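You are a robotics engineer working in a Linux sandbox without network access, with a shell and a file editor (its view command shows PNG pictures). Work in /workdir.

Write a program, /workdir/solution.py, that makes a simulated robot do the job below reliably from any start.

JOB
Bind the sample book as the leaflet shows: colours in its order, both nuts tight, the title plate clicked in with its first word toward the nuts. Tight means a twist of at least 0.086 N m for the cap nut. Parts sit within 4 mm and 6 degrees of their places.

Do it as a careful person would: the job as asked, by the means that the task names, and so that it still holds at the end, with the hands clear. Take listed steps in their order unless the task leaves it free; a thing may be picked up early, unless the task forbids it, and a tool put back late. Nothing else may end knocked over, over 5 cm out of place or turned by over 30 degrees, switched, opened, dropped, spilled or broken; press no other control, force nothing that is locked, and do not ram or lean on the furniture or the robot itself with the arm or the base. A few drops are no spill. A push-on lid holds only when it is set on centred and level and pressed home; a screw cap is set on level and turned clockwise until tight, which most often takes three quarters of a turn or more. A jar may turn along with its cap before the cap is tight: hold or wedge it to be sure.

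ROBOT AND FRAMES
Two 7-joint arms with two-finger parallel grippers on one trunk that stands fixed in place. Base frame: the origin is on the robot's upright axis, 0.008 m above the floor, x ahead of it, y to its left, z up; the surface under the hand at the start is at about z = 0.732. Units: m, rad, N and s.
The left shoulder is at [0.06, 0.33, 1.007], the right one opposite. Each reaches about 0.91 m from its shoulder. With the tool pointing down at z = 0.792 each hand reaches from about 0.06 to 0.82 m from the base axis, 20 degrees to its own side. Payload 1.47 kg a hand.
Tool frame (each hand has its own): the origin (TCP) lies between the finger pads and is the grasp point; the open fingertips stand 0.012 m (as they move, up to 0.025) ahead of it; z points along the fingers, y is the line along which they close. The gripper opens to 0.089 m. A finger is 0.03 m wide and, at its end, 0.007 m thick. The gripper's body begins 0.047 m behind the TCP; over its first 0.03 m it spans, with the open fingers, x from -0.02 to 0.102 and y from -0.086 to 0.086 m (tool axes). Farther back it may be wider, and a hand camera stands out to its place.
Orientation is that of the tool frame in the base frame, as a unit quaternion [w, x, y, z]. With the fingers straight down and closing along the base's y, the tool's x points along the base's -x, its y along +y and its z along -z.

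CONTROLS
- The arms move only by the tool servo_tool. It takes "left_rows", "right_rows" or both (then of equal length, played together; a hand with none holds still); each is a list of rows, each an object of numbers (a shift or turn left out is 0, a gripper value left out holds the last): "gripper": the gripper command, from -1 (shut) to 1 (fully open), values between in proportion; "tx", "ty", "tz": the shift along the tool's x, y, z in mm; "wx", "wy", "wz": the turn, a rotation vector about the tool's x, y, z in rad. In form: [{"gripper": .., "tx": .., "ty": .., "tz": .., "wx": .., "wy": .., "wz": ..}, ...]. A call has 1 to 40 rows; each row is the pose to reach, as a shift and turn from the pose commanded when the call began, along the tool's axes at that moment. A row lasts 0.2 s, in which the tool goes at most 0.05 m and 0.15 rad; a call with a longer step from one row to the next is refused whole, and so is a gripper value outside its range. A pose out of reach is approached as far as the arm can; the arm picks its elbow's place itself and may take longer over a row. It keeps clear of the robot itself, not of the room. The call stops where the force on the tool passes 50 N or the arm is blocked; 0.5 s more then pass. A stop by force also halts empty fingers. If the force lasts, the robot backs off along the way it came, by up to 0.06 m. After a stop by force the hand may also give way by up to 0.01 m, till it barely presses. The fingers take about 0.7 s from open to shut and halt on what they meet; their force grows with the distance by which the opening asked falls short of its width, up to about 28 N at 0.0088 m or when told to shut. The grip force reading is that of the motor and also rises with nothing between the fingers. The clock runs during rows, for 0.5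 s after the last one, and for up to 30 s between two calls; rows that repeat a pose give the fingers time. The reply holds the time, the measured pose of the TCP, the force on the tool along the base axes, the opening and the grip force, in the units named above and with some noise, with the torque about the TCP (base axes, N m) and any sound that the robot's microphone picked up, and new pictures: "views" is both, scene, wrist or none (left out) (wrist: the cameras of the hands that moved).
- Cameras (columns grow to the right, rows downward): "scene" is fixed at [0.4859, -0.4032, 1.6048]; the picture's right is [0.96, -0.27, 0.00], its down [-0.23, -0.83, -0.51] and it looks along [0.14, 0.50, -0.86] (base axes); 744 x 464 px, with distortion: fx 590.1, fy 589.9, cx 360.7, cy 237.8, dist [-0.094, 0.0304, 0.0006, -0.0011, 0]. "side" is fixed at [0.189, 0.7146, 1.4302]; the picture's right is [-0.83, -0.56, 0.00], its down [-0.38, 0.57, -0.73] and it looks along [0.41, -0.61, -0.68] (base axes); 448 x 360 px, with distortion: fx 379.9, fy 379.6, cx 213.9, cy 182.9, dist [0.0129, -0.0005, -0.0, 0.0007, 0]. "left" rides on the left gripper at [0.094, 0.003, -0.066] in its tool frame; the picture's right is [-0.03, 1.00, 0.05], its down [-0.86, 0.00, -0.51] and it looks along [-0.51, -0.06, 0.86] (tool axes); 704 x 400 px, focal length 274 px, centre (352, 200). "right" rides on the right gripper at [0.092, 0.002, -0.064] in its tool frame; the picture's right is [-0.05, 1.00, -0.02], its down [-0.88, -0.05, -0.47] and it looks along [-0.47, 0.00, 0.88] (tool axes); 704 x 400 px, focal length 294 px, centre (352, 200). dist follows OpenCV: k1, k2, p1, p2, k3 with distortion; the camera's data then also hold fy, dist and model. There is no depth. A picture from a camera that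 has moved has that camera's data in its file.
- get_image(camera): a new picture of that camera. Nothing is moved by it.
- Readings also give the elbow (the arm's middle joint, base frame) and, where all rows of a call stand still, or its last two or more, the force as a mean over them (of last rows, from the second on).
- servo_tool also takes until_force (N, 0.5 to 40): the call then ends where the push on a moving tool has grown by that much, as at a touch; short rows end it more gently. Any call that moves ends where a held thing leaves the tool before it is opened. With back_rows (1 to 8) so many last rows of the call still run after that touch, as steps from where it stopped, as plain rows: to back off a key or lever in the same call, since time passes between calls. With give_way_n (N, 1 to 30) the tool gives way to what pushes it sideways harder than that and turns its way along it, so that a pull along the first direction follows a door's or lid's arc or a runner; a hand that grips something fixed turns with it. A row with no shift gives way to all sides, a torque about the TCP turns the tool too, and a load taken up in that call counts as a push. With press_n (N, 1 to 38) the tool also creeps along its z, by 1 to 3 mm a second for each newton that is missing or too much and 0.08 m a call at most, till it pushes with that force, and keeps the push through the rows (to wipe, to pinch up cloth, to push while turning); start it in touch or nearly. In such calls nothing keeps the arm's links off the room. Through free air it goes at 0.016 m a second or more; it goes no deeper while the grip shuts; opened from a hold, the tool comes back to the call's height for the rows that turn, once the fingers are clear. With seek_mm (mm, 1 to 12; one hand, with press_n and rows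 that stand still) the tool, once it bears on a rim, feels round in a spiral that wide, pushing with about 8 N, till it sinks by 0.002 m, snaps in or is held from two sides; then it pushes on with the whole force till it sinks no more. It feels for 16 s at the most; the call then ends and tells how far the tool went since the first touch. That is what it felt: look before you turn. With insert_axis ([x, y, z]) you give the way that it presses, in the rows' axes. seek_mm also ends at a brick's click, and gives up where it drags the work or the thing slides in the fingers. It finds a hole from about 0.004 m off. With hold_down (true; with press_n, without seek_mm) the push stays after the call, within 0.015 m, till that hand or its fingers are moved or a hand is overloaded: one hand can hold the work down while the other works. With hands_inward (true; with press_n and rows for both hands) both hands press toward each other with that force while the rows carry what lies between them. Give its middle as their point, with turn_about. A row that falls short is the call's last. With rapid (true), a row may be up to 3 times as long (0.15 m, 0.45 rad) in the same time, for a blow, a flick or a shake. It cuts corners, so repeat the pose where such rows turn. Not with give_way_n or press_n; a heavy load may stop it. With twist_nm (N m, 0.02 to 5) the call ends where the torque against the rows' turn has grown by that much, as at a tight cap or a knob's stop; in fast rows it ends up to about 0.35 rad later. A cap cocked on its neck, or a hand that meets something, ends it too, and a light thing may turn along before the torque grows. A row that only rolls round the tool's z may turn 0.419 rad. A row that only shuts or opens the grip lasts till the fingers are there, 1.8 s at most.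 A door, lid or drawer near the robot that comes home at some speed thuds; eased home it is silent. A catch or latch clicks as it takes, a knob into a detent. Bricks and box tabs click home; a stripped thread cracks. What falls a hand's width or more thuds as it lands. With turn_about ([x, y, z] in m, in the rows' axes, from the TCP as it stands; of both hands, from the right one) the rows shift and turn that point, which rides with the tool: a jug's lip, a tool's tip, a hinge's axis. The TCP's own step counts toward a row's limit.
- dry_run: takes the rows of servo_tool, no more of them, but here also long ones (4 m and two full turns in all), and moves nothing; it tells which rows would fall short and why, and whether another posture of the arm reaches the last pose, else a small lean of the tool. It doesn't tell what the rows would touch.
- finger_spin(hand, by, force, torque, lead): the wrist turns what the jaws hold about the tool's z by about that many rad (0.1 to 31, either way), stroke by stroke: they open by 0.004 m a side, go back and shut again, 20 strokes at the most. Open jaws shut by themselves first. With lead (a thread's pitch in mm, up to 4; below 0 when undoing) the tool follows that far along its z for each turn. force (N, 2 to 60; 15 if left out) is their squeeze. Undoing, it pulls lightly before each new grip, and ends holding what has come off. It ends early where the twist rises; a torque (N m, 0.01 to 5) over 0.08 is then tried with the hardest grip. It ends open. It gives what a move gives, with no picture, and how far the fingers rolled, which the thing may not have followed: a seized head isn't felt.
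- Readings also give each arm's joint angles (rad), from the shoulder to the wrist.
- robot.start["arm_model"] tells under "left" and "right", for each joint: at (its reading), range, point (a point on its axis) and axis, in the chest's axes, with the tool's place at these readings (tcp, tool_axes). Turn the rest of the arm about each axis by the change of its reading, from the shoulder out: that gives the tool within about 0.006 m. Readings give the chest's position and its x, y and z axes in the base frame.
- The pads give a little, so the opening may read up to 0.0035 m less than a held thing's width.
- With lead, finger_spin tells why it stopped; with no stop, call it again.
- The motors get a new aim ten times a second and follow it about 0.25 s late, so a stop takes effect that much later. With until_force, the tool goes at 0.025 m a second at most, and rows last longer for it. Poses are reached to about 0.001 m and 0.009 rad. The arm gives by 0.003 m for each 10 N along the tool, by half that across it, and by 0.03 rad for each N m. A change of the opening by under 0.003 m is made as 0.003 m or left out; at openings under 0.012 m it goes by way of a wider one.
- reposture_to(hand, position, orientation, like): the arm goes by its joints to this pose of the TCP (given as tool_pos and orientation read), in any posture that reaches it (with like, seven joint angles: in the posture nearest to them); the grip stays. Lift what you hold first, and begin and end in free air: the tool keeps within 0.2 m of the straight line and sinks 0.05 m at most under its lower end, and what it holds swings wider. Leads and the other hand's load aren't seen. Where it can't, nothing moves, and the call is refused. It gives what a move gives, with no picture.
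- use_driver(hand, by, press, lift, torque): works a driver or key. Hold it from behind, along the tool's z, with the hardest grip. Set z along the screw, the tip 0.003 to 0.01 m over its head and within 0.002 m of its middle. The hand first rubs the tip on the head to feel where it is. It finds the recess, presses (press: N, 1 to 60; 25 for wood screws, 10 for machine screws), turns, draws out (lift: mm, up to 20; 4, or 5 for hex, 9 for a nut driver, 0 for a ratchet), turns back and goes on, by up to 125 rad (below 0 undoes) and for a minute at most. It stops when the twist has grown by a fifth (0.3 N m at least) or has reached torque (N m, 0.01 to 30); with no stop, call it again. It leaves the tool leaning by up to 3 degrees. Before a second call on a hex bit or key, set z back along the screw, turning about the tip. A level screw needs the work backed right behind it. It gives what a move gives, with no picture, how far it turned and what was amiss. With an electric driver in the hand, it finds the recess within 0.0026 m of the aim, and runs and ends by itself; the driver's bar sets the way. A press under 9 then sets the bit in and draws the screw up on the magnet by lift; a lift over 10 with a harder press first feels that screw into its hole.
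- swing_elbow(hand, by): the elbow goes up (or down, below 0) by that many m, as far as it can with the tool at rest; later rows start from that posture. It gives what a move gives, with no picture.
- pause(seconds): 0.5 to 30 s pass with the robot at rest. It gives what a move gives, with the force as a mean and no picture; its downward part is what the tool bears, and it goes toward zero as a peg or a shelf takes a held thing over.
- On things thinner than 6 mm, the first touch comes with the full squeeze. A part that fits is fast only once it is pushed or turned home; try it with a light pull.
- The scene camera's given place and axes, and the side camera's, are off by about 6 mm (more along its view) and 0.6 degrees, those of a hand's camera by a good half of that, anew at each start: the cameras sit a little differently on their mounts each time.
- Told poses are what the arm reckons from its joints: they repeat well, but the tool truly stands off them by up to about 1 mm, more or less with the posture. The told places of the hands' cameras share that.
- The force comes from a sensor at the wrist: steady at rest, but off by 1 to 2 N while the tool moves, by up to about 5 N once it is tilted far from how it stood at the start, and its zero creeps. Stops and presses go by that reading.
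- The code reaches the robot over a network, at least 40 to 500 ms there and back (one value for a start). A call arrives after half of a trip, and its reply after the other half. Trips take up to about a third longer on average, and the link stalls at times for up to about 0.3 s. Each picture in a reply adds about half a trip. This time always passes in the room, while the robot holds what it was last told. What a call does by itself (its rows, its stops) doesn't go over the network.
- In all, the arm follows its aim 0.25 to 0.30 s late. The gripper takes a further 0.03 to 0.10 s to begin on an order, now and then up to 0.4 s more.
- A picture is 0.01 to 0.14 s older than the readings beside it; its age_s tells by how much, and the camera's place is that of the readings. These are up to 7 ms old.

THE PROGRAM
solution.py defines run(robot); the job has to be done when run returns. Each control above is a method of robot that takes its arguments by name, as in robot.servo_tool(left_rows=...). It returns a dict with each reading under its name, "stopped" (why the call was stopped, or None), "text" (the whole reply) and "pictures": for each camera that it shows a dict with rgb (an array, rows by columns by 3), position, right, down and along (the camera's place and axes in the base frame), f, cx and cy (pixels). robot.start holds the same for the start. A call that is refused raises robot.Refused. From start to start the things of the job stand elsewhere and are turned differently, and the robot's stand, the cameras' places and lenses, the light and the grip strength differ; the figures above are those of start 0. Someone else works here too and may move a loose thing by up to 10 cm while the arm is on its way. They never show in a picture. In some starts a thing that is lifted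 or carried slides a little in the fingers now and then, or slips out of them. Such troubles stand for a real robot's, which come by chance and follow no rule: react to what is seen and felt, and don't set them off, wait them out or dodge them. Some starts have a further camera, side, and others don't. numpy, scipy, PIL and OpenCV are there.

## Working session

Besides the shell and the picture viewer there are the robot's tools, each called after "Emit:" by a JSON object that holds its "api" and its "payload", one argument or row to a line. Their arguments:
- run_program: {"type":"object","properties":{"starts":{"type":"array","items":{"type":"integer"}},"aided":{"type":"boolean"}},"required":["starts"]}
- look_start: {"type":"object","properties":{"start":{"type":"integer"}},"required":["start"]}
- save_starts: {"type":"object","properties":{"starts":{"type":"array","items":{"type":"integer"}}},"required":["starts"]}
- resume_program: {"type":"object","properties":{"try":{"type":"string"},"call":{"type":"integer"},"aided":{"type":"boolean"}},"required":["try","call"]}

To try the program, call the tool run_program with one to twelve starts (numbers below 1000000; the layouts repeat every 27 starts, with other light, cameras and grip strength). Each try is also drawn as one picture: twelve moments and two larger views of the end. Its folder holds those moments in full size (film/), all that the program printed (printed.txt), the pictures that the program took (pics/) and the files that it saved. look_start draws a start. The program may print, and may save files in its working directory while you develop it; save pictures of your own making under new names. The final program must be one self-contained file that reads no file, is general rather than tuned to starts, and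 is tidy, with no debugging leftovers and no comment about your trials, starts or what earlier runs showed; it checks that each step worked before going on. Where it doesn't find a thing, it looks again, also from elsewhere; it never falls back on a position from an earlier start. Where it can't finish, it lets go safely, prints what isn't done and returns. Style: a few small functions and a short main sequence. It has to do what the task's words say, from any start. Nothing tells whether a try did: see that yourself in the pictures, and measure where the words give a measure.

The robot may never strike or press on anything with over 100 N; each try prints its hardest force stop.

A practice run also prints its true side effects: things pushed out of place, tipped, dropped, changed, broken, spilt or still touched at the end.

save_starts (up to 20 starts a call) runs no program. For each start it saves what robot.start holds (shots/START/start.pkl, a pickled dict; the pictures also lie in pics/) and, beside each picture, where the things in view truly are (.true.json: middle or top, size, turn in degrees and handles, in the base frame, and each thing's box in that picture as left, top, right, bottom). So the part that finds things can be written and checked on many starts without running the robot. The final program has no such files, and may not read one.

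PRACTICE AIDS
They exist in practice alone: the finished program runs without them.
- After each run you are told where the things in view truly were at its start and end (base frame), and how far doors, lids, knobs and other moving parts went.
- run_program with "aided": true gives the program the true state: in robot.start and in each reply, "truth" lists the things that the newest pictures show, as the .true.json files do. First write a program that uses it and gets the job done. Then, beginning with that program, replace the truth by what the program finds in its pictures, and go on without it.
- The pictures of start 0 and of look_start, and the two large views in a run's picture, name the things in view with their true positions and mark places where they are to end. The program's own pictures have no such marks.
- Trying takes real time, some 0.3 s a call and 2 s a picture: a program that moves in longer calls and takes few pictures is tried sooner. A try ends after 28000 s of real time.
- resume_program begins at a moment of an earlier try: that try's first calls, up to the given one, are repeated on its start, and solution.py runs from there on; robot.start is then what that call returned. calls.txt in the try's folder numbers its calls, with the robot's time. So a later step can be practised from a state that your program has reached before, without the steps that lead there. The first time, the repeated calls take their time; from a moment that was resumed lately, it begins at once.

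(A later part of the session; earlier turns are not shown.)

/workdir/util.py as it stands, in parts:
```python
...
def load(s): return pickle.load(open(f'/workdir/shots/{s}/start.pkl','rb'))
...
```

Emit:
{"api": "run_program", "payload": {
  "starts": [0]
}}

```text
start 0: the program crashed; ended at 139 s after 99 calls; force stops 3, the hardest at 70 N; side effects: damp lid was pushed out of place; damp cloth was pushed out of place; book leaf board is still touched; book leaf purple is still touched; book leaf board was pushed out of place; picture: runs/004_start0/film.png
truly, at the start (base frame, m): back cover middle [0.636, 0.095, 0.758], turned 173.0 degrees; green sample leaf middle [0.637, 0.437, 0.751], turned 95.0 degrees; spacer middle [0.655, -0.039, 0.751], turned 101.0 degrees; red sample leaf middle [0.724, 0.29, 0.751], turned 94.0 degrees; spacer middle [0.742, -0.204, 0.751], turned -119.0 degrees; blue sample leaf middle [0.646, 0.278, 0.751], turned -92.0 degrees; spacer middle [0.651, -0.142, 0.751], turned -101.0 degrees; yellow sample leaf middle [0.495, 0.279, 0.751], turned 83.0 degrees; spacer middle [0.647, -0.201, 0.751], turned -117.0 degrees; purple sample leaf middle [0.576, 0.279, 0.751], turned 91.0 degrees; spacer middle [0.743, -0.036, 0.751], turned 85.0 degrees; orange sample leaf middle [0.484, 0.423, 0.751], turned 88.0 degrees; spacer middle [0.736, -0.09, 0.751], turned 65.0 degrees; black sample leaf middle [0.567, 0.43, 0.751], turned 90.0 degrees; spacer middle [0.745, -0.146, 0.751], turned -78.0 degrees; front cover middle [0.716, 0.434, 0.751], turned 99.0 degrees
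truly, at the end (base frame, m): back cover middle [0.585, 0.371, 0.758], turned -173.0 degrees; green sample leaf middle [0.466, 0.783, 0.751], turned 102.0 degrees; spacer middle [0.655, -0.039, 0.751], turned 101.0 degrees; red sample leaf middle [0.661, 0.595, 0.739], turned 56.0 degrees; spacer middle [0.742, -0.204, 0.751], turned -119.0 degrees; blue sample leaf middle [0.496, 0.656, 0.751], turned -97.0 degrees; spacer middle [0.651, -0.142, 0.751], turned -101.0 degrees; yellow sample leaf middle [0.342, 0.587, 0.751], turned 89.0 degrees; spacer middle [0.647, -0.201, 0.751], turned -117.0 degrees; purple sample leaf middle [0.416, 0.604, 0.751], turned 102.0 degrees; spacer middle [0.743, -0.036, 0.751], turned 85.0 degrees; orange sample leaf middle [0.334, 0.722, 0.751], turned 89.0 degrees; spacer middle [0.736, -0.09, 0.751], turned 65.0 degrees; black sample leaf middle [0.402, 0.74, 0.751], turned 97.0 degrees; spacer middle [0.745, -0.146, 0.751], turned -78.0 degrees; front cover middle [0.546, 0.767, 0.751], turned 105.0 degrees
dest press of base, trunk or arm so far: 57 N
stops so far: 3, the hardest at 70 N
stopped in row 5 (left hand): the force on the tool passed its limit at 67 N (the readings are from after the stop); the commanded pose is now the measured one
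 left [0.4   0.15  0.765] [ 94.9 429.1 -11.6] [-312. -229. 1612.] stopped in row 4 (left hand): the force on the tool passed its limit at 64 N (the readings are from after the stop); the commanded pose is now the measured one 137.0 [-1.3, 1.0, 5.2] 0.0735 2.285
time_s: 137.0
left_tool_pos: [0.4949, 0.5791, 0.7534]
left_orientation: [0.102, 0.717, 0.676, 0.139]
left_force: [-1.3, 1.0, 5.2]
left_wrist_torque: [0.15, 0.31, -0.03]
left_width: 0.0735
left_finger_force: 2.1
left_joint angles: [0.798, 1.679, -1.536, 2.285, 2.014, 1.543, 0.028]
left_elbow: [0.301, 0.158, 0.973]
right_tool_pos: [0.4019, -0.3212, 1.0052]
right_orientation: [-0.001, -0.005, 1.0, -0.003]
right_force: [0.5, -0.2, 0.3]
right_wrist_torque: [0.05, 0.06, -0.02]
right_width: 0.0888
right_finger_force: 0.1
right_joint angles: [0.904, -0.63, -0.702, 2.347, -0.408, 1.326, -2.742]
right_elbow: [-0.0, -0.461, 1.267]
left joints allow a turn about the tool's z of: [3.142, -3.142]
chest position: [0.0, -0.0001, 1.007]
chest axes: [[1.0, 0.0001, 0.0], [-0.0001, 1.0, 0.0], [0.0, 0.0, 1.0]]
hardest press of base, trunk or arm so far: 57 N
stops so far: 4, the hardest at 70 N
stopped in row 4 (left hand): the force on the tool passed its limit at 64 N (the readings are from after the stop); the commanded pose is now the measured one
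  pause left [0.4949 0.5791 0.7534] [ 1.1 -1.   0.6] [-324. -239. 1612.] None 138.3 [-1.1, -0.5, 5.6] 0.0735 2.293
Traceback (most recent call last):
  File "solution.py", line 37, in run
    b.move('left',[0.40,0.15,0.738],down(0),step=0.001,until_force=2); b.pause('left')
    ~~~~~~^^^^^^^^^^^^^^^^^^^^^^^^^^^^^^^^^^^^^^^^^^^^^^^^^^^^^^^^^^^
  File "solution.py", line 18, in move
    s.last=s.r.servo_tool(**{h+'_rows':rows},**kw)
           ~~~~~~~~~~~~~~^^^^^^^^^^^^^^^^^^^^^^^^^
Refused: the rows must be a list of 1 to 40 entries
```

```bash
cd /workdir; ls runs; grep -E "^ *(pause)? (left|right) " runs/*$(ls runs | tail -1)/printed.txt | cut -c1-170 | awk 'NR<30 || NR>66'; tail -3 runs/$(ls runs | tail -1)/printed.txt | cut -c1-1500
```

```text
003_start0
004_start0
 right [ 0.4  -0.35  1.  ] [ 2.  28.1  4.8] [  6.   4. -10.] stopped in row 4 (right hand): the arm was blocked (forearm on something outside); the commanded pose is now 
  pause right [ 0.402  -0.3219  1.0048] [0. 0. 0.] [  6.   4. -10.] None 3.8 [-0.1, -0.1, -0.3] 0.0888 2.347
  pause right [ 0.402  -0.3219  1.0048] [0. 0. 0.] [  6.   4. -10.] None 5.1 [0.0, 0.0, -0.3] 0.0888 2.347
  pause right [ 0.402  -0.3219  1.0048] [0. 0. 0.] [  6.   4. -10.] None 6.4 [-0.1, 0.1, -0.4] 0.0888 2.347
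  pause right [ 0.402  -0.3219  1.0048] [0. 0. 0.] [  6.   4. -10.] None 7.7 [-0.2, 0.0, -0.3] 0.0888 2.347
 left [0.6  0.2  0.85] [-0.3 -0.8 -0.6] [-6.  0.  5.] None 9.7 [0.2, 0.0, -0.5] 0.0888 1.819
  pause left [0.6  0.2  0.85] [-0.2 -1.1 -0.2] [-4. -1.  5.] None 11.1 [0.0, 0.4, -0.5] 0.0888 1.82
  pause left [0.6  0.2  0.85] [-0.2 -1.1 -0.2] [-4. -1.  5.] None 12.4 [0.0, 0.4, -0.5] 0.0888 1.82
  pause left [0.6  0.2  0.85] [-0.2 -1.1 -0.2] [-4. -1.  5.] None 13.7 [-0.1, 0.4, -0.4] 0.0888 1.82
  pause left [0.6  0.2  0.85] [-0.2 -1.1 -0.2] [-4. -1.  5.] None 15.0 [-0.1, 0.4, -0.5] 0.0888 1.82
 left [0.6003 0.2003 0.85  ] [-0.5 -1.4 -0.2] [-4. -1.  5.] None 16.1 [0.0, 0.4, -0.3] 0.0888 1.82
  pause left [0.6003 0.2003 0.85  ] [-0.5 -1.4 -0.2] [-4. -1.  5.] None 17.4 [-0.1, 0.4, -0.4] 0.0888 1.82
 left [0.6006 0.2006 0.85  ] [-0.8 -1.7 -0.2] [-4. -1.  5.] None 18.5 [-0.1, 0.4, -0.4] 0.0888 1.82
  pause left [0.6006 0.2006 0.85  ] [-0.8 -1.7 -0.2] [-4. -1.  5.] None 19.8 [-0.1, 0.3, -0.4] 0.0888 1.82
 left [0.601 0.201 0.85 ] [-0.2 -1.8 -0.6] [-4. -1.  5.] None 20.9 [0.0, -0.1, -0.4] 0.0888 1.815
  pause left [0.601 0.201 0.85 ] [-0.2 -1.7 -0.6] [-4. -1.  5.] None 22.2 [0.0, -0.1, -0.3] 0.0888 1.815
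 left [0.602 0.202 0.85 ] [-0.8 -1.8 -0.5] [-4. -1.  5.] None 23.3 [0.1, 0.0, -0.1] 0.0888 1.815
  pause left [0.602 0.202 0.85 ] [-0.8 -1.8 -0.5] [-4. -1.  5.] None 24.8 [0.2, 0.0, 0.0] 0.0888 1.815
 left [0.6015 0.2015 0.85  ] [-0.3 -1.3 -0.5] [-4. -1.  5.] None 25.8 [0.1, 0.1, 0.0] 0.0888 1.815
  pause left [0.6015 0.2015 0.85  ] [-0.3 -1.3 -0.5] [-4. -1.  5.] None 27.2 [0.0, 0.0, -0.1] 0.0888 1.815
 left [0.6  0.2  0.85] [-0.4 -1.6 -0.2] [-3. -3.  5.] None 28.2 [0.2, 0.1, -0.5] 0.0888 1.822
  pause left [0.6  0.2  0.85] [-0.5 -1.5 -0.3] [-4. -1.  5.] None 29.6 [0.3, 0.0, -0.3] 0.0888 1.82
 left [0.62 0.2  0.85] [-0.4 -1.2  0.4] [0. 2. 6.] None 32.0 [0.2, -0.3, -0.3] 0.0888 1.747
  pause left [0.62 0.2  0.85] [-0.4 -1.2  0.3] [0. 2. 6.] None 33.4 [0.2, -0.2, -0.3] 0.0888 1.747
 left [0.62 0.1  0.83] [-0.3 -1.5  0.3] [0. 0. 6.] None 36.1 [0.1, -0.1, -0.3] 0.0888 1.607
  pause left [0.62 0.1  0.83] [-0.3 -1.5  0.3] [0. 0. 6.] None 37.5 [0.2, 0.0, -0.4] 0.0888 1.607
 left [0.69 0.1  0.83] [-0.5 -1.9 -0.1] [0. 0. 6.] None 40.0 [0.1, 0.1, 0.1] 0.0888 1.183
  pause left [0.69 0.1  0.83] [-0.4 -1.9 -0.1] [0. 0. 6.] None 41.3 [0.0, 0.0, 0.1] 0.0888 1.183
 left [0.62 0.2  0.85] [-0.3 -1.5 -0.1] [ 3. -5.  1.] None 45.0 [0.6, -0.1, -0.2] 0.0888 1.747
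 left [0.4  0.15 0.8 ] [234.5 297.3 -14.3] [-337. -303. 1588.] None 127.3 [0.4, -0.8, 0.3] 0.0849 2.037
 left [0.4   0.15  0.765] [247.2 299.8  -6.2] [-341. -290. 1586.] None 129.2 [-2.9, -0.3, 9.3] 0.0873 1.97
  pause left [0.4   0.15  0.765] [247.5 299.6  -6.4] [-341. -290. 1586.] None 130.5 [-1.9, -0.3, 8.9] 0.0873 1.97
 left [0.4   0.15  0.738] [248.6 298.9  22.9] [-339. -297. 1591.] stopped in row 3 (left hand): the force on the tool changed by as much as was asked; the commanded pose 
  pause left [0.6486 0.4489 0.7609] [-0.4 -0.2 -0.1] [-342. -299. 1591.] None 133.8 [2.5, -0.1, 5.3] 0.0873 1.972
 left [0.4   0.15  0.765] [164.  388.6  -9.5] [-307. -249. 1593.] stopped in row 5 (left hand): the force on the tool passed its limit at 67 N (the readings are from afte
 left [0.4   0.15  0.765] [ 94.9 429.1 -11.6] [-312. -229. 1612.] stopped in row 4 (left hand): the force on the tool passed its limit at 64 N (the readings are from afte
  pause left [0.4949 0.5791 0.7534] [ 1.1 -1.   0.6] [-324. -239. 1612.] None 138.3 [-1.1, -0.5, 5.6] 0.0735 2.293
Refused: the rows must be a list of 1 to 40 entries
```

```bash
cd /workdir; grep -E "^ *pause (left|right) " runs/004_start0/printed.txt | cut -c1-170 | sed -n 17,38p; head -24 runs/004_start0/printed.txt | tail -14; python3 -c "
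import pickle
for s in range(0,12):
    L=pickle.load(open(f'shots/{s}/start.pkl','rb')); print(s,L['pictures']['scene']['position'],L['pictures']['side']['position'],L['left_elbow'],L['right_elbow'])"
```

```text
  pause left [0.69 0.1  0.83] [-0.4 -1.9 -0.1] [0. 0. 6.] None 41.3 [0.0, 0.0, 0.1] 0.0888 1.183
  pause left [0.62 0.2  0.85] [-0.3 -1.5 -0.1] [ 3. -5.  1.] None 46.4 [0.6, -0.1, 0.0] 0.0888 1.747
  pause left [0.62 0.2  0.85] [ 0.  -1.7  0. ] [-3. -1.  3.] None 51.5 [0.4, 0.5, 0.2] 0.0888 1.73
  pause left [0.62 0.2  0.85] [-0.2 -1.2 -0.5] [ 2. -0.  1.] None 56.6 [0.1, 0.1, -0.1] 0.0888 1.719
  pause left [0.62 0.1  0.83] [-0.3 -2.1  0. ] [ 2. -0.  1.] None 60.8 [0.1, 0.2, -0.3] 0.0888 1.574
  pause left [0.66 0.09 0.81] [-0.7 -1.8 -0.4] [ 2. -0.  1.] None 64.6 [0.0, 0.2, -0.2] 0.0888 1.347
  pause left [0.6  0.1  0.83] [-0.5 -1.5 -0.3] [-3. -2.  3.] None 68.6 [0.5, -0.8, 0.3] 0.0888 2.061
  pause left [0.62 0.1  0.83] [-0.8 -1.6 -0.3] [3. 1. 1.] None 72.9 [1.0, -0.3, 0.0] 0.0888 1.447
  pause left [0.62 0.1  0.83] [-0.6 -1.9  0.1] [ 3. -0.  3.] None 77.6 [-0.7, 0.1, -0.2] 0.0888 1.642
  pause left [0.62 0.1  0.83] [-0.8 -1.4  0. ] [0. 3. 3.] None 83.2 [0.1, -0.3, -0.3] 0.0888 1.562
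  pause left [0.65 0.   0.81] [-0.4 -1.7  0.1] [3. 0. 2.] None 87.4 [-0.5, -0.3, 0.2] 0.0888 1.326
  pause left [ 0.57 -0.12  0.8 ] [-1.4 -1.2 -0.2] [-2. -0. -1.] None 91.8 [0.3, 0.2, 0.0] 0.0888 1.21
  pause left [0.62 0.1  0.83] [ -24.8 -109.7  -15.1] [  75.    0. 1515.] None 96.8 [0.3, -0.1, -0.3] 0.0888 1.464
  pause left [0.68 0.12 0.82] [ -82.3 -138.8   -5.4] [ 257.  131. 1506.] None 99.6 [-0.3, -0.4, -0.2] 0.0888 1.468
  pause left [0.58 0.3  0.8 ] [ 188.7 -214.9  -30.6] [ 415.  133. 1482.] None 104.3 [0.2, -0.4, -0.1] 0.0888 0.834
  pause left [0.58 0.3  0.79] [ 188.7 -214.8  -20.6] [  36. -264. 1543.] None 107.1 [0.3, -0.4, 0.1] 0.0888 0.834
  pause left [0.7  0.47 0.79] [  69.7 -385.   -20.6] [  32. -249. 1643.] None 110.0 [0.4, -0.5, 0.0] 0.0888 0.819
  pause left [0.7  0.42 0.79] [  23.5 -332.4  -37.1] [ 817. -260. 1426.] None 114.3 [1.8, -2.2, 3.7] 0.0891 1.618
  pause left [0.72 0.43 0.79] [  10.3 -366.   -30.6] [ 387. -352. 1582.] None 120.2 [-3.3, -3.3, 7.5] 0.0891 1.477
  pause left [0.6703 0.1771 0.7529] [ 0.2 -0.2  0.7] [ 614. -303. 1506.] None 124.0 [-3.6, -1.5, 12.8] 0.0867 1.866
  pause left [0.4   0.15  0.765] [247.5 299.6  -6.4] [-341. -290. 1586.] None 130.5 [-1.9, -0.3, 8.9] 0.0873 1.97
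  pause left [0.6486 0.4489 0.7609] [-0.4 -0.2 -0.1] [-342. -299. 1591.] None 133.8 [2.5, -0.1, 5.3] 0.0873 1.972
right_tool_pos: [0.402, -0.3219, 1.0048]
right_orientation: [-0.002, -0.005, 1.0, -0.003]
right_force: [0.1, 0.2, -0.2]
right_wrist_torque: [-0.02, 0.01, 0.0]
right_width: 0.0888
right_finger_force: 0.0
right_joint angles: [0.904, -0.628, -0.705, 2.346, -0.408, 1.328, -2.744]
right_elbow: [-0.0001, -0.4609, 1.2669]
right joints allow a turn about the tool's z of: [6.283, -1.222]
the right forearm leant on something, up to 58 N
chest position: [0.0, -0.0001, 1.007]
chest axes: [[1.0, 0.0, 0.0], [0.0, 1.0, -0.0001], [0.0, 0.0001, 1.0]]
hardest press of base, trunk or arm so far: 57 N
stops so far: 1
0 [ 0.4859 -0.4032  1.6048] [0.189  0.7146 1.4302] [0.0882, 0.388, 1.2981] [0.0562, -0.4152, 1.2921]
1 [-0.2257  1.3339  1.726 ] [0.1537 0.7737 1.398 ] [0.0511, 0.3449, 1.304] [0.0029, -0.451, 1.2729]
2 [0.0407 0.7253 1.389 ] [-0.4052  1.1761  1.7895] [0.1898, 0.324, 1.275] [0.021, -0.365, 1.3001]
3 [0.1577 0.7592 1.3818] [-0.2144  1.2812  1.771 ] [0.061, 0.3589, 1.3028] [0.013, -0.4399, 1.2792]
4 [0.3703 0.5732 1.6055] [0.1763 0.9571 2.2223] [0.0671, 0.321, 1.3041] [0.0329, -0.3963, 1.296]
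5 [ 0.3785 -0.3881  1.616 ] [0.7325 0.7183 1.5822] [0.0559, 0.3711, 1.302] [-0.0062, -0.3911, 1.2911]
6 [0.2267 0.8105 1.406 ] [-0.0671  1.3717  1.8075] [0.0589, 0.3639, 1.303] [0.0559, -0.4161, 1.2919]
7 [0.3552 0.6496 1.6258] [ 0.7459 -0.3715  1.5891] [0.0799, 0.357, 1.303] [0.0357, -0.3671, 1.3008]
8 [0.3873 0.7467 1.5331] [0.6292 1.4472 1.9259] [0.0971, 0.3171, 1.3022] [0.1359, -0.3159, 1.294]
9 [0.2652 0.6456 1.6032] [-0.1187  1.1911  1.9965] [0.0391, 0.4151, 1.2921] [0.233, -0.3478, 1.2488]
10 [0.3004 0.726  1.3612] [0.0269 1.3151 1.7361] [0.0642, 0.32, 1.304] [0.0071, -0.4479, 1.275]
11 [0.4706 0.7253 1.4985] [0.808  1.307  1.9851] [0.0731, 0.3329, 1.3039] [0.037, -0.2188, 1.2818]
```

View /workdir/runs/004_start0/film.png

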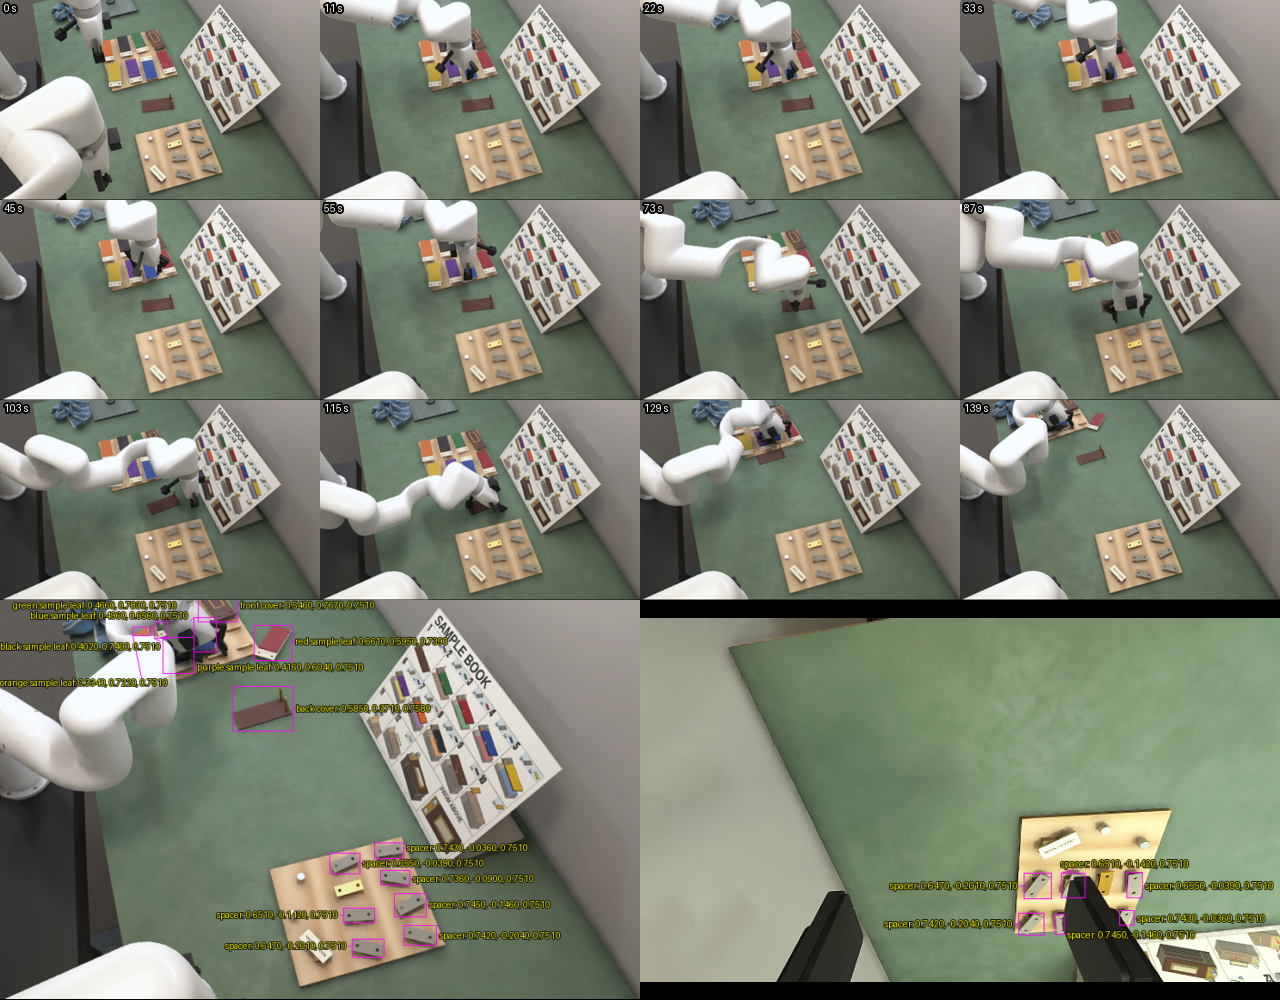

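View /workdir/shots/1/pics/000_scene.png

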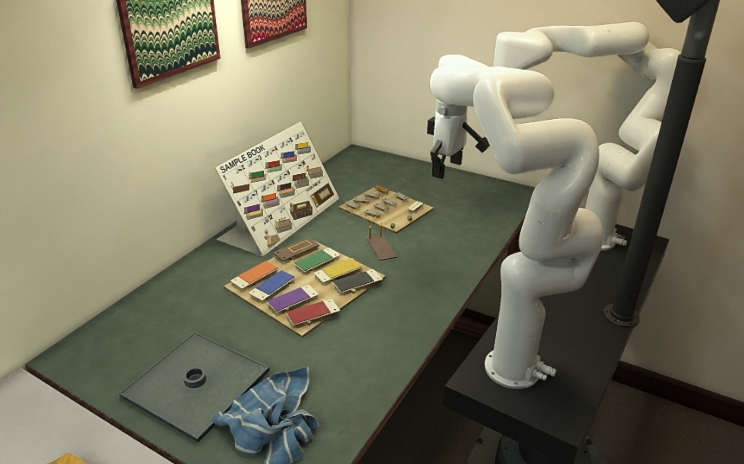

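```bash
cd /workdir; cat > dev0.py <<'E'
import numpy as np, pickle, time
from scipy.spatial.transform import Rotation as Rot
LOG=[]
def quatR(q): return Rot.from_quat([q[1],q[2],q[3],q[0]]).as_matrix()
def down(yaw,pitch=0.0,roll=0.0):
    return Rot.from_euler('z',yaw).as_matrix()@np.diag([-1.,1,-1])@Rot.from_euler('XY',[roll,-pitch]).as_matrix()
class Bot:
    def __init__(s,r): s.r=r; s.last=r.start; s.cmd={h:s.pose(h) for h in ('left','right')}
    def pose(s,h): return np.array(s.last[h+'_tool_pos']),quatR(s.last[h+'_orientation'])
    def rep(s,h,t=''):
        p,R=s.cmd[h]
        print(t,h,np.round(p,4),np.round((s.pose(h)[0]-p)*1000,1),np.round(1000*Rot.from_matrix(R.T@s.pose(h)[1]).as_rotvec()),(s.last['stopped'] or '')[:18],s.last['time_s'],s.last[h+'_force'],s.last[h+'_width'],s.last[h+'_finger_force'],s.last[h+'_joint angles'])
    def move(s,h,p,R,grip=None,hold=2,step=0.045,tol=0.02,**kw):
        p0,R0=s.pose(h); d=R0.T@(np.array(p)-p0); w=Rot.from_matrix(R0.T@R).as_rotvec()
        n=min(40-hold,int(max(np.linalg.norm(d)/step,np.linalg.norm(w)/0.14))+1)
        rows=[dict(zip(['tx','ty','tz','wx','wy','wz'],map(float,np.r_[d*1000,w]*min(1,(i+1)/n)))) for i in range(n+hold)]
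        if grip is not None: rows[0]['gripper']=grip
        s.last=s.r.servo_tool(**{h+'_rows':rows},**kw)
        s.cmd[h]=(np.array(p),R); s.rep(h)
        if 'until_force' not in kw and (s.last['stopped'] or np.linalg.norm(s.pose(h)[0]-p)>tol): raise RuntimeError(s.last['text'])
    def grip(s,h,g,n=3):
        s.last=s.r.servo_tool(**{h+'_rows':[dict(gripper=float(g))]*n}); s.rep(h,'  grip')
    def pause(s,h,t=0.5): s.last=s.r.pause(seconds=t); s.rep(h,'  pause')
    def pic(s,c,tag=''):
        o=s.r.get_image(camera=c)['pictures'][c]; LOG.append((tag,c,o,{k:v for k,v in s.last.items() if k!='pictures'})); return o
def run(robot):
    try: main(Bot(robot))
    finally: pickle.dump(LOG,open('log.pkl','wb'))
E
cat dev0.py > solution.py; cat >> solution.py <<'E'
def main(b):
    b.move('right',[0.50,-0.30,1.0],down(1.0))
    for p,y,pi,ro in [((0.62,0.2,0.85),0,0,0),((0.62,0.2,0.85),1.0,0,0),((0.62,0.2,0.85),2.0,0,0),((0.62,0.2,0.85),3.0,0,0),((0.62,0.2,0.85),4.0,0,0),((0.62,0.2,0.85),5.0,0,0),((0.62,0.2,0.83),3.0,0,0.35),((0.62,0.2,0.83),3.0,0,-0.35),((0.66,0.09,0.81),3.0,0,0),((0.68,0.12,0.82),1.5,0.2,0),((0.58,0.3,0.80),1.5,0.3,0),((0.58,0.3,0.79),1.5,-0.2,0),((0.70,0.47,0.79),1.6,-0.2,0),((0.70,0.42,0.79),1.6,0.3,0),((0.72,0.43,0.79),0.3,0.4,0),((0.50,0.28,0.78),0.2,0.7,0)]:
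        b.move('left',p,down(y,pi,ro),hold=4); b.pic('left','cal')
    b.move('left',[0.42,0.10,0.82],down(0.5),hold=3)
    for g in [1,0.6,0.35,0.15,-0.2,-0.5,-0.65,-1]:
        b.move('left',[0.42,0.10,0.765],down(0.5),grip=g,hold=4); b.pic('left','grip')
        b.move('left',[0.42,0.10,0.738],down(0.5),step=0.001,until_force=2); b.pause('left')
        b.move('left',[0.42,0.10,0.765],down(0.5))
    b.move('left',[0.42,0.10,0.82],down(0.5))
    b.move('left',[0.60,0.33,0.82],down(1.57),grip=1)
    for x in [0.74,0.76,0.77,0.78,0.785,0.79,0.77]:
        b.move('left',[x,0.33,0.79],down(1.57),hold=3); b.pause('left')
        if x==0.79: print(b.last['text'])
    print(b.r.dry_run(left_rows=[dict(ty=-10),dict(ty=-50),dict(ty=50)]))
E
```

```text
(no output)
```

Emit:
{"api": "run_program", "payload": {
  "starts": [0],
  "aided": true
}}

```text
start 0: the program crashed; ended at 2 s after 1 calls; force stops 0; side effects: none; picture: runs/005_start0/film.png
truly, at the start (base frame, m): back cover middle [0.636, 0.095, 0.758], turned 173.0 degrees; green sample leaf middle [0.637, 0.437, 0.751], turned 95.0 degrees; spacer middle [0.655, -0.039, 0.751], turned 101.0 degrees; red sample leaf middle [0.724, 0.29, 0.751], turned 94.0 degrees; spacer middle [0.742, -0.204, 0.751], turned -119.0 degrees; blue sample leaf middle [0.646, 0.278, 0.751], turned -92.0 degrees; spacer middle [0.651, -0.142, 0.751], turned -101.0 degrees; yellow sample leaf middle [0.495, 0.279, 0.751], turned 83.0 degrees; spacer middle [0.647, -0.201, 0.751], turned -117.0 degrees; purple sample leaf middle [0.576, 0.279, 0.751], turned 91.0 degrees; spacer middle [0.743, -0.036, 0.751], turned 85.0 degrees; orange sample leaf middle [0.484, 0.423, 0.751], turned 88.0 degrees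; spacer middle [0.736, -0.09, 0.751], turned 65.0 degrees; black sample leaf middle [0.567, 0.43, 0.751], turned 90.0 degrees; spacer middle [0.745, -0.146, 0.751], turned -78.0 degrees; front cover middle [0.716, 0.434, 0.751], turned 99.0 degrees
truly, at the end (base frame, m): back cover middle [0.636, 0.095, 0.758], turned 173.0 degrees; green sample leaf middle [0.637, 0.437, 0.751], turned 95.0 degrees; spacer middle [0.655, -0.039, 0.751], turned 101.0 degrees; red sample leaf middle [0.724, 0.29, 0.751], turned 94.0 degrees; spacer middle [0.742, -0.204, 0.751], turned -119.0 degrees; blue sample leaf middle [0.646, 0.278, 0.751], turned -92.0 degrees; spacer middle [0.651, -0.142, 0.751], turned -101.0 degrees; yellow sample leaf middle [0.495, 0.279, 0.751], turned 83.0 degrees; spacer middle [0.647, -0.201, 0.751], turned -117.0 degrees; purple sample leaf middle [0.576, 0.279, 0.751], turned 91.0 degrees; spacer middle [0.743, -0.036, 0.751], turned 85.0 degrees; orange sample leaf middle [0.484, 0.423, 0.751], turned 88.0 degrees; spacer middle [0.736, -0.09, 0.751], turned 65.0 degrees; black sample leaf middle [0.567, 0.43, 0.751], turned 90.0 degrees; spacer middle [0.745, -0.146, 0.751], turned -78.0 degrees; front cover middle [0.716, 0.434, 0.751], turned 99.0 degrees
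 right [ 0.5 -0.3  1. ] [-35.1  47.3  21.4] [ 12.   4. 453.] stopped in row 6 ( 1.9 [0.4, 0.6, -0.2] 0.0888 0.1 [1.513, -0.572, -1.068, 2.091, -0.515, 1.382, -3.058]
Traceback (most recent call last):
  File "solution.py", line 27, in run
    try: main(Bot(robot))
         ~~~~^^^^^^^^^^^^
  File "solution.py", line 30, in main
    b.move('right',[0.50,-0.30,1.0],down(1.0))
    ~~~~~~^^^^^^^^^^^^^^^^^^^^^^^^^^^^^^^^^^^^
  File "solution.py", line 20, in move
    if 'until_force' not in kw and (s.last['stopped'] or np.linalg.norm(s.pose(h)[0]-p)>tol): raise RuntimeError(s.last['text'])
                                                                                              ^^^^^^^^^^^^^^^^^^^^^^^^^^^^^^^^^^
RuntimeError: time_s: 1.9
left_tool_pos: [0.4605, 0.1822, 1.0167]
left_orientation: [0.0, -0.001, 1.0, 0.0]
left_force: [0.0, 0.4, 0.4]
left_wrist_torque: [-0.07, 0.0, 0.0]
left_width: 0.0888
left_finger_force: 0.0
left_joint angles: [1.339, -0.279, -0.885, 2.073, -0.227, 1.257, -2.595]
left_elbow: [0.088, 0.3871, 1.298]
right_tool_pos: [0.4649, -0.2527, 1.0214]
right_orientation: [0.001, -0.27, 0.963, -0.006]
right_force: [0.4, 0.6, -0.2]
right_wrist_torque: [-0.08, 0.09, 0.0]
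right_width: 0.0888
right_finger_force: 0.1
right_joint angles: [1.513, -0.572, -1.068, 2.091, -0.515, 1.382, -3.058]
right_elbow: [0.0982, -0.4701, 1.2671]
right joints allow a turn about the tool's z of: [6.283, -0.524]
the right forearm leant on something, up to 54 N
chest position: [-0.0001, 0.0004, 1.007]
chest axes: [[1.0, 0.0001, 0.0002], [-0.0001, 1.0, -0.0005], [-0.0002, 0.0005, 1.0]]
hardest press of base, trunk or arm so far: 51 N
stops so far: 1
stopped in row 6 (right hand): the arm was blocked (forearm on something outside); the commanded pose is now the measured one
```

```bash
cd /workdir; ls runs; cut -c1-190 runs/$(ls runs | tail -1)/printed.txt | grep -v "0.1   0.765"; tail -1 runs/$(ls runs | tail -1)/printed.txt | cut -c1-1200
```

```text
003_start0
004_start0
005_start0
 right [ 0.5 -0.3  1. ] [-35.1  47.3  21.4] [ 12.   4. 453.] stopped in row 6 ( 1.9 [0.4, 0.6, -0.2] 0.0888 0.1 [1.513, -0.572, -1.068, 2.091, -0.515, 1.382, -3.058]
Traceback (most recent call last):
  File "solution.py", line 27, in run
    try: main(Bot(robot))
         ~~~~^^^^^^^^^^^^
  File "solution.py", line 30, in main
    b.move('right',[0.50,-0.30,1.0],down(1.0))
    ~~~~~~^^^^^^^^^^^^^^^^^^^^^^^^^^^^^^^^^^^^
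  File "solution.py", line 20, in move
    if 'until_force' not in kw and (s.last['stopped'] or np.linalg.norm(s.pose(h)[0]-p)>tol): raise RuntimeError(s.last['text'])
                                                                                              ^^^^^^^^^^^^^^^^^^^^^^^^^^^^^^^^^^
RuntimeError: time_s: 1.9
left_tool_pos: [0.4605, 0.1822, 1.0167]
left_orientation: [0.0, -0.001, 1.0, 0.0]
left_force: [0.0, 0.4, 0.4]
left_wrist_torque: [-0.07, 0.0, 0.0]
left_width: 0.0888
left_finger_force: 0.0
left_joint angles: [1.339, -0.279, -0.885, 2.073, -0.227, 1.257, -2.595]
left_elbow: [0.088, 0.3871, 1.298]
right_tool_pos: [0.4649, -0.2527, 1.0214]
right_orientation: [0.001, -0.27, 0.963, -0.006]
right_force: [0.4, 0.6, -0.2]
right_wrist_torque: [-0.08, 0.09, 0.0]
right_width: 0.0888
right_finger_force: 0.1
right_joint angles: [1.513, -0.572, -1.068, 2.091, -0.515, 1.382, -3.058]
right_elbow: [0.0982, -0.4701, 1.2671]
right joints allow a turn about the tool's z of: [6.283, -0.524]
the right forearm leant on something, up to 54 N
chest position: [-0.0001, 0.0004, 1.007]
chest axes: [[1.0, 0.0001, 0.0002], [-0.0001, 1.0, -0.0005], [-0.0002, 0.0005, 1.0]]
hardest press of base, trunk or arm so far: 51 N
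stops so far: 1
stopped in row 6 (right hand): the arm was blocked (forearm on something outside); the commanded pose is now the measured one
stopped in row 6 (right hand): the arm was blocked (forearm on something outside); the commanded pose is now the measured one
```

```bash
cd /workdir; python3 - <<'E'
s=open('dev0.py').read()
s=s.replace("    def grip(s,h,g","""    def repost(s,h,p,R,like):
        q=Rot.from_matrix(R).as_quat()
        s.last=s.r.reposture_to(hand=h,position=list(map(float,p)),orientation=[float(q[3]),*map(float,q[:3])],like=like); s.cmd[h]=(np.array(p),R); s.rep(h,'repost'); print(s.last[h+'_elbow'])
    def grip(s,h,g""")
open('dev0.py','w').write(s)
m=open('solution.py').read().split('def main(b):')[1].replace("b.move('right',[0.50,-0.30,1.0],down(1.0))","b.repost('right',[0.52,-0.25,1.0],down(-1.0),[0.2,0,0,2.0,0,1.2,-2.0]); b.repost('left',[0.52,0.25,1.0],down(1.0),[0.2,0,0,2.0,0,1.2,-2.0])")
open('solution.py','w').write(s+'def main(b):'+m)
E
```

```text
(no output)
```

Emit:
{"api": "run_program", "payload": {
  "starts": [0],
  "aided": true
}}

```text
start 0: the program ran to its end; ended at 162 s after 92 calls; force stops 0; side effects: none; picture: runs/006_start0/film.png
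truly, at the start (base frame, m): back cover middle [0.636, 0.095, 0.758], turned 173.0 degrees; green sample leaf middle [0.637, 0.437, 0.751], turned 95.0 degrees; spacer middle [0.655, -0.039, 0.751], turned 101.0 degrees; red sample leaf middle [0.724, 0.29, 0.751], turned 94.0 degrees; spacer middle [0.742, -0.204, 0.751], turned -119.0 degrees; blue sample leaf middle [0.646, 0.278, 0.751], turned -92.0 degrees; spacer middle [0.651, -0.142, 0.751], turned -101.0 degrees; yellow sample leaf middle [0.495, 0.279, 0.751], turned 83.0 degrees; spacer middle [0.647, -0.201, 0.751], turned -117.0 degrees; purple sample leaf middle [0.576, 0.279, 0.751], turned 91.0 degrees; spacer middle [0.743, -0.036, 0.751], turned 85.0 degrees; orange sample leaf middle [0.484, 0.423, 0.751], turned 88.0 degrees; spacer middle [0.736, -0.09, 0.751], turned 65.0 degrees; black sample leaf middle [0.567, 0.43, 0.751], turned 90.0 degrees; spacer middle [0.745, -0.146, 0.751], turned -78.0 degrees; front cover middle [0.716, 0.434, 0.751], turned 99.0 degrees
truly, at the end (base frame, m): back cover middle [0.636, 0.095, 0.758], turned 173.0 degrees; green sample leaf middle [0.637, 0.437, 0.751], turned 95.0 degrees; spacer middle [0.655, -0.039, 0.751], turned 101.0 degrees; red sample leaf middle [0.724, 0.29, 0.751], turned 94.0 degrees; spacer middle [0.742, -0.204, 0.751], turned -119.0 degrees; blue sample leaf middle [0.646, 0.278, 0.751], turned -92.0 degrees; spacer middle [0.651, -0.142, 0.751], turned -101.0 degrees; yellow sample leaf middle [0.495, 0.279, 0.751], turned 83.0 degrees; spacer middle [0.647, -0.201, 0.751], turned -117.0 degrees; purple sample leaf middle [0.576, 0.279, 0.751], turned 91.0 degrees; spacer middle [0.743, -0.036, 0.751], turned 85.0 degrees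; orange sample leaf middle [0.484, 0.423, 0.751], turned 88.0 degrees; spacer middle [0.736, -0.09, 0.751], turned 65.0 degrees; black sample leaf middle [0.567, 0.43, 0.751], turned 90.0 degrees; spacer middle [0.745, -0.146, 0.751], turned -78.0 degrees; front cover middle [0.716, 0.434, 0.751], turned 99.0 degrees
aches the last pose)', 'left hand would fall short': 'row 2 (row 2: the arm is stretched; short by 0.036 m and 0.0 rad; another posture of the arm reaches the last pose)', 'truth': [{'name': 'back cover', 'centre': [0.636, 0.095, 0.758], 'size': [0.127, 0.054, 0.052], 'yaw': 173.0, 'tilt': 0, 'foot_top_z': [0.732, 0.784]}, {'name': 'green sample leaf', 'centre': [0.637, 0.437, 0.751], 'size': [0.125, 0.052, 0.005], 'yaw': 95.0, 'tilt': 0, 'foot_top_z': [0.748, 0.753]}, {'name': 'spacer', 'centre': [0.655, -0.039, 0.751], 'size': [0.021, 0.052, 0.003], 'yaw': 101.0, 'tilt': 0, 'foot_top_z': [0.75, 0.753]}, {'name': 'red sample leaf', 'centre': [0.724, 0.29, 0.751], 'size': [0.125, 0.052, 0.005], 'yaw': 94.0, 'tilt': 0, 'foot_top_z': [0.748, 0.753]}, {'name': 'spacer', 'centre': [0.742, -0.204, 0.751], 'size': [0.021, 0.052, 0.003], 'yaw': -119.0, 'tilt': 0, 'foot_top_z': [0.75, 0.753]}, {'name': 'blue sample leaf', 'centre': [0.646, 0.278, 0.751], 'size': [0.125, 0.052, 0.005], 'yaw': -92.0, 'tilt': 0, 'foot_top_z': [0.748, 0.753]}, {'name': 'spacer', 'centre': [0.651, -0.142, 0.751], 'size': [0.021, 0.052, 0.003], 'yaw': -101.0, 'tilt': 0, 'foot_top_z': [0.75, 0.753]}, {'name': 'yellow sample leaf', 'centre': [0.495, 0.279, 0.751], 'size': [0.125, 0.052, 0.005], 'yaw': 83.0, 'tilt': 0, 'foot_top_z': [0.748, 0.753]}, {'name': 'spacer', 'centre': [0.647, -0.201, 0.751], 'size': [0.021, 0.052, 0.003], 'yaw': -117.0, 'tilt': 0, 'foot_top_z': [0.75, 0.753]}, {'name':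 'purple sample leaf', 'centre': [0.576, 0.279, 0.751], 'size': [0.125, 0.052, 0.005], 'yaw': 91.0, 'tilt': 0, 'foot_top_z': [0.748, 0.753]}, {'name': 'spacer', 'centre': [0.743, -0.036, 0.751], 'size': [0.021, 0.052, 0.003], 'yaw': 85.0, 'tilt': 0, 'foot_top_z': [0.75, 0.753]}, {'name': 'orange sample leaf', 'centre': [0.484, 0.423, 0.751], 'size': [0.125, 0.052, 0.005], 'yaw': 88.0, 'tilt': 0, 'foot_top_z': [0.748, 0.753]}, {'name': 'spacer', 'centre': [0.736, -0.09, 0.751], 'size': [0.021, 0.052, 0.003], 'yaw': 65.0, 'tilt': 0, 'foot_top_z': [0.75, 0.753]}, {'name': 'black sample leaf', 'centre': [0.567, 0.43, 0.751], 'size': [0.125, 0.052, 0.005], 'yaw': 90.0, 'tilt': 0, 'foot_top_z': [0.748, 0.753]}, {'name': 'spacer', 'centre': [0.745, -0.146, 0.751], 'size': [0.021, 0.052, 0.003], 'yaw': -78.0, 'tilt': 0, 'foot_top_z': [0.75, 0.753]}, {'name': 'front cover', 'centre': [0.716, 0.434, 0.751], 'size': [0.127, 0.054, 0.006], 'yaw': 99.0, 'tilt': 0, 'foot_top_z': [0.748, 0.754]}], 'pictures': {}}
```

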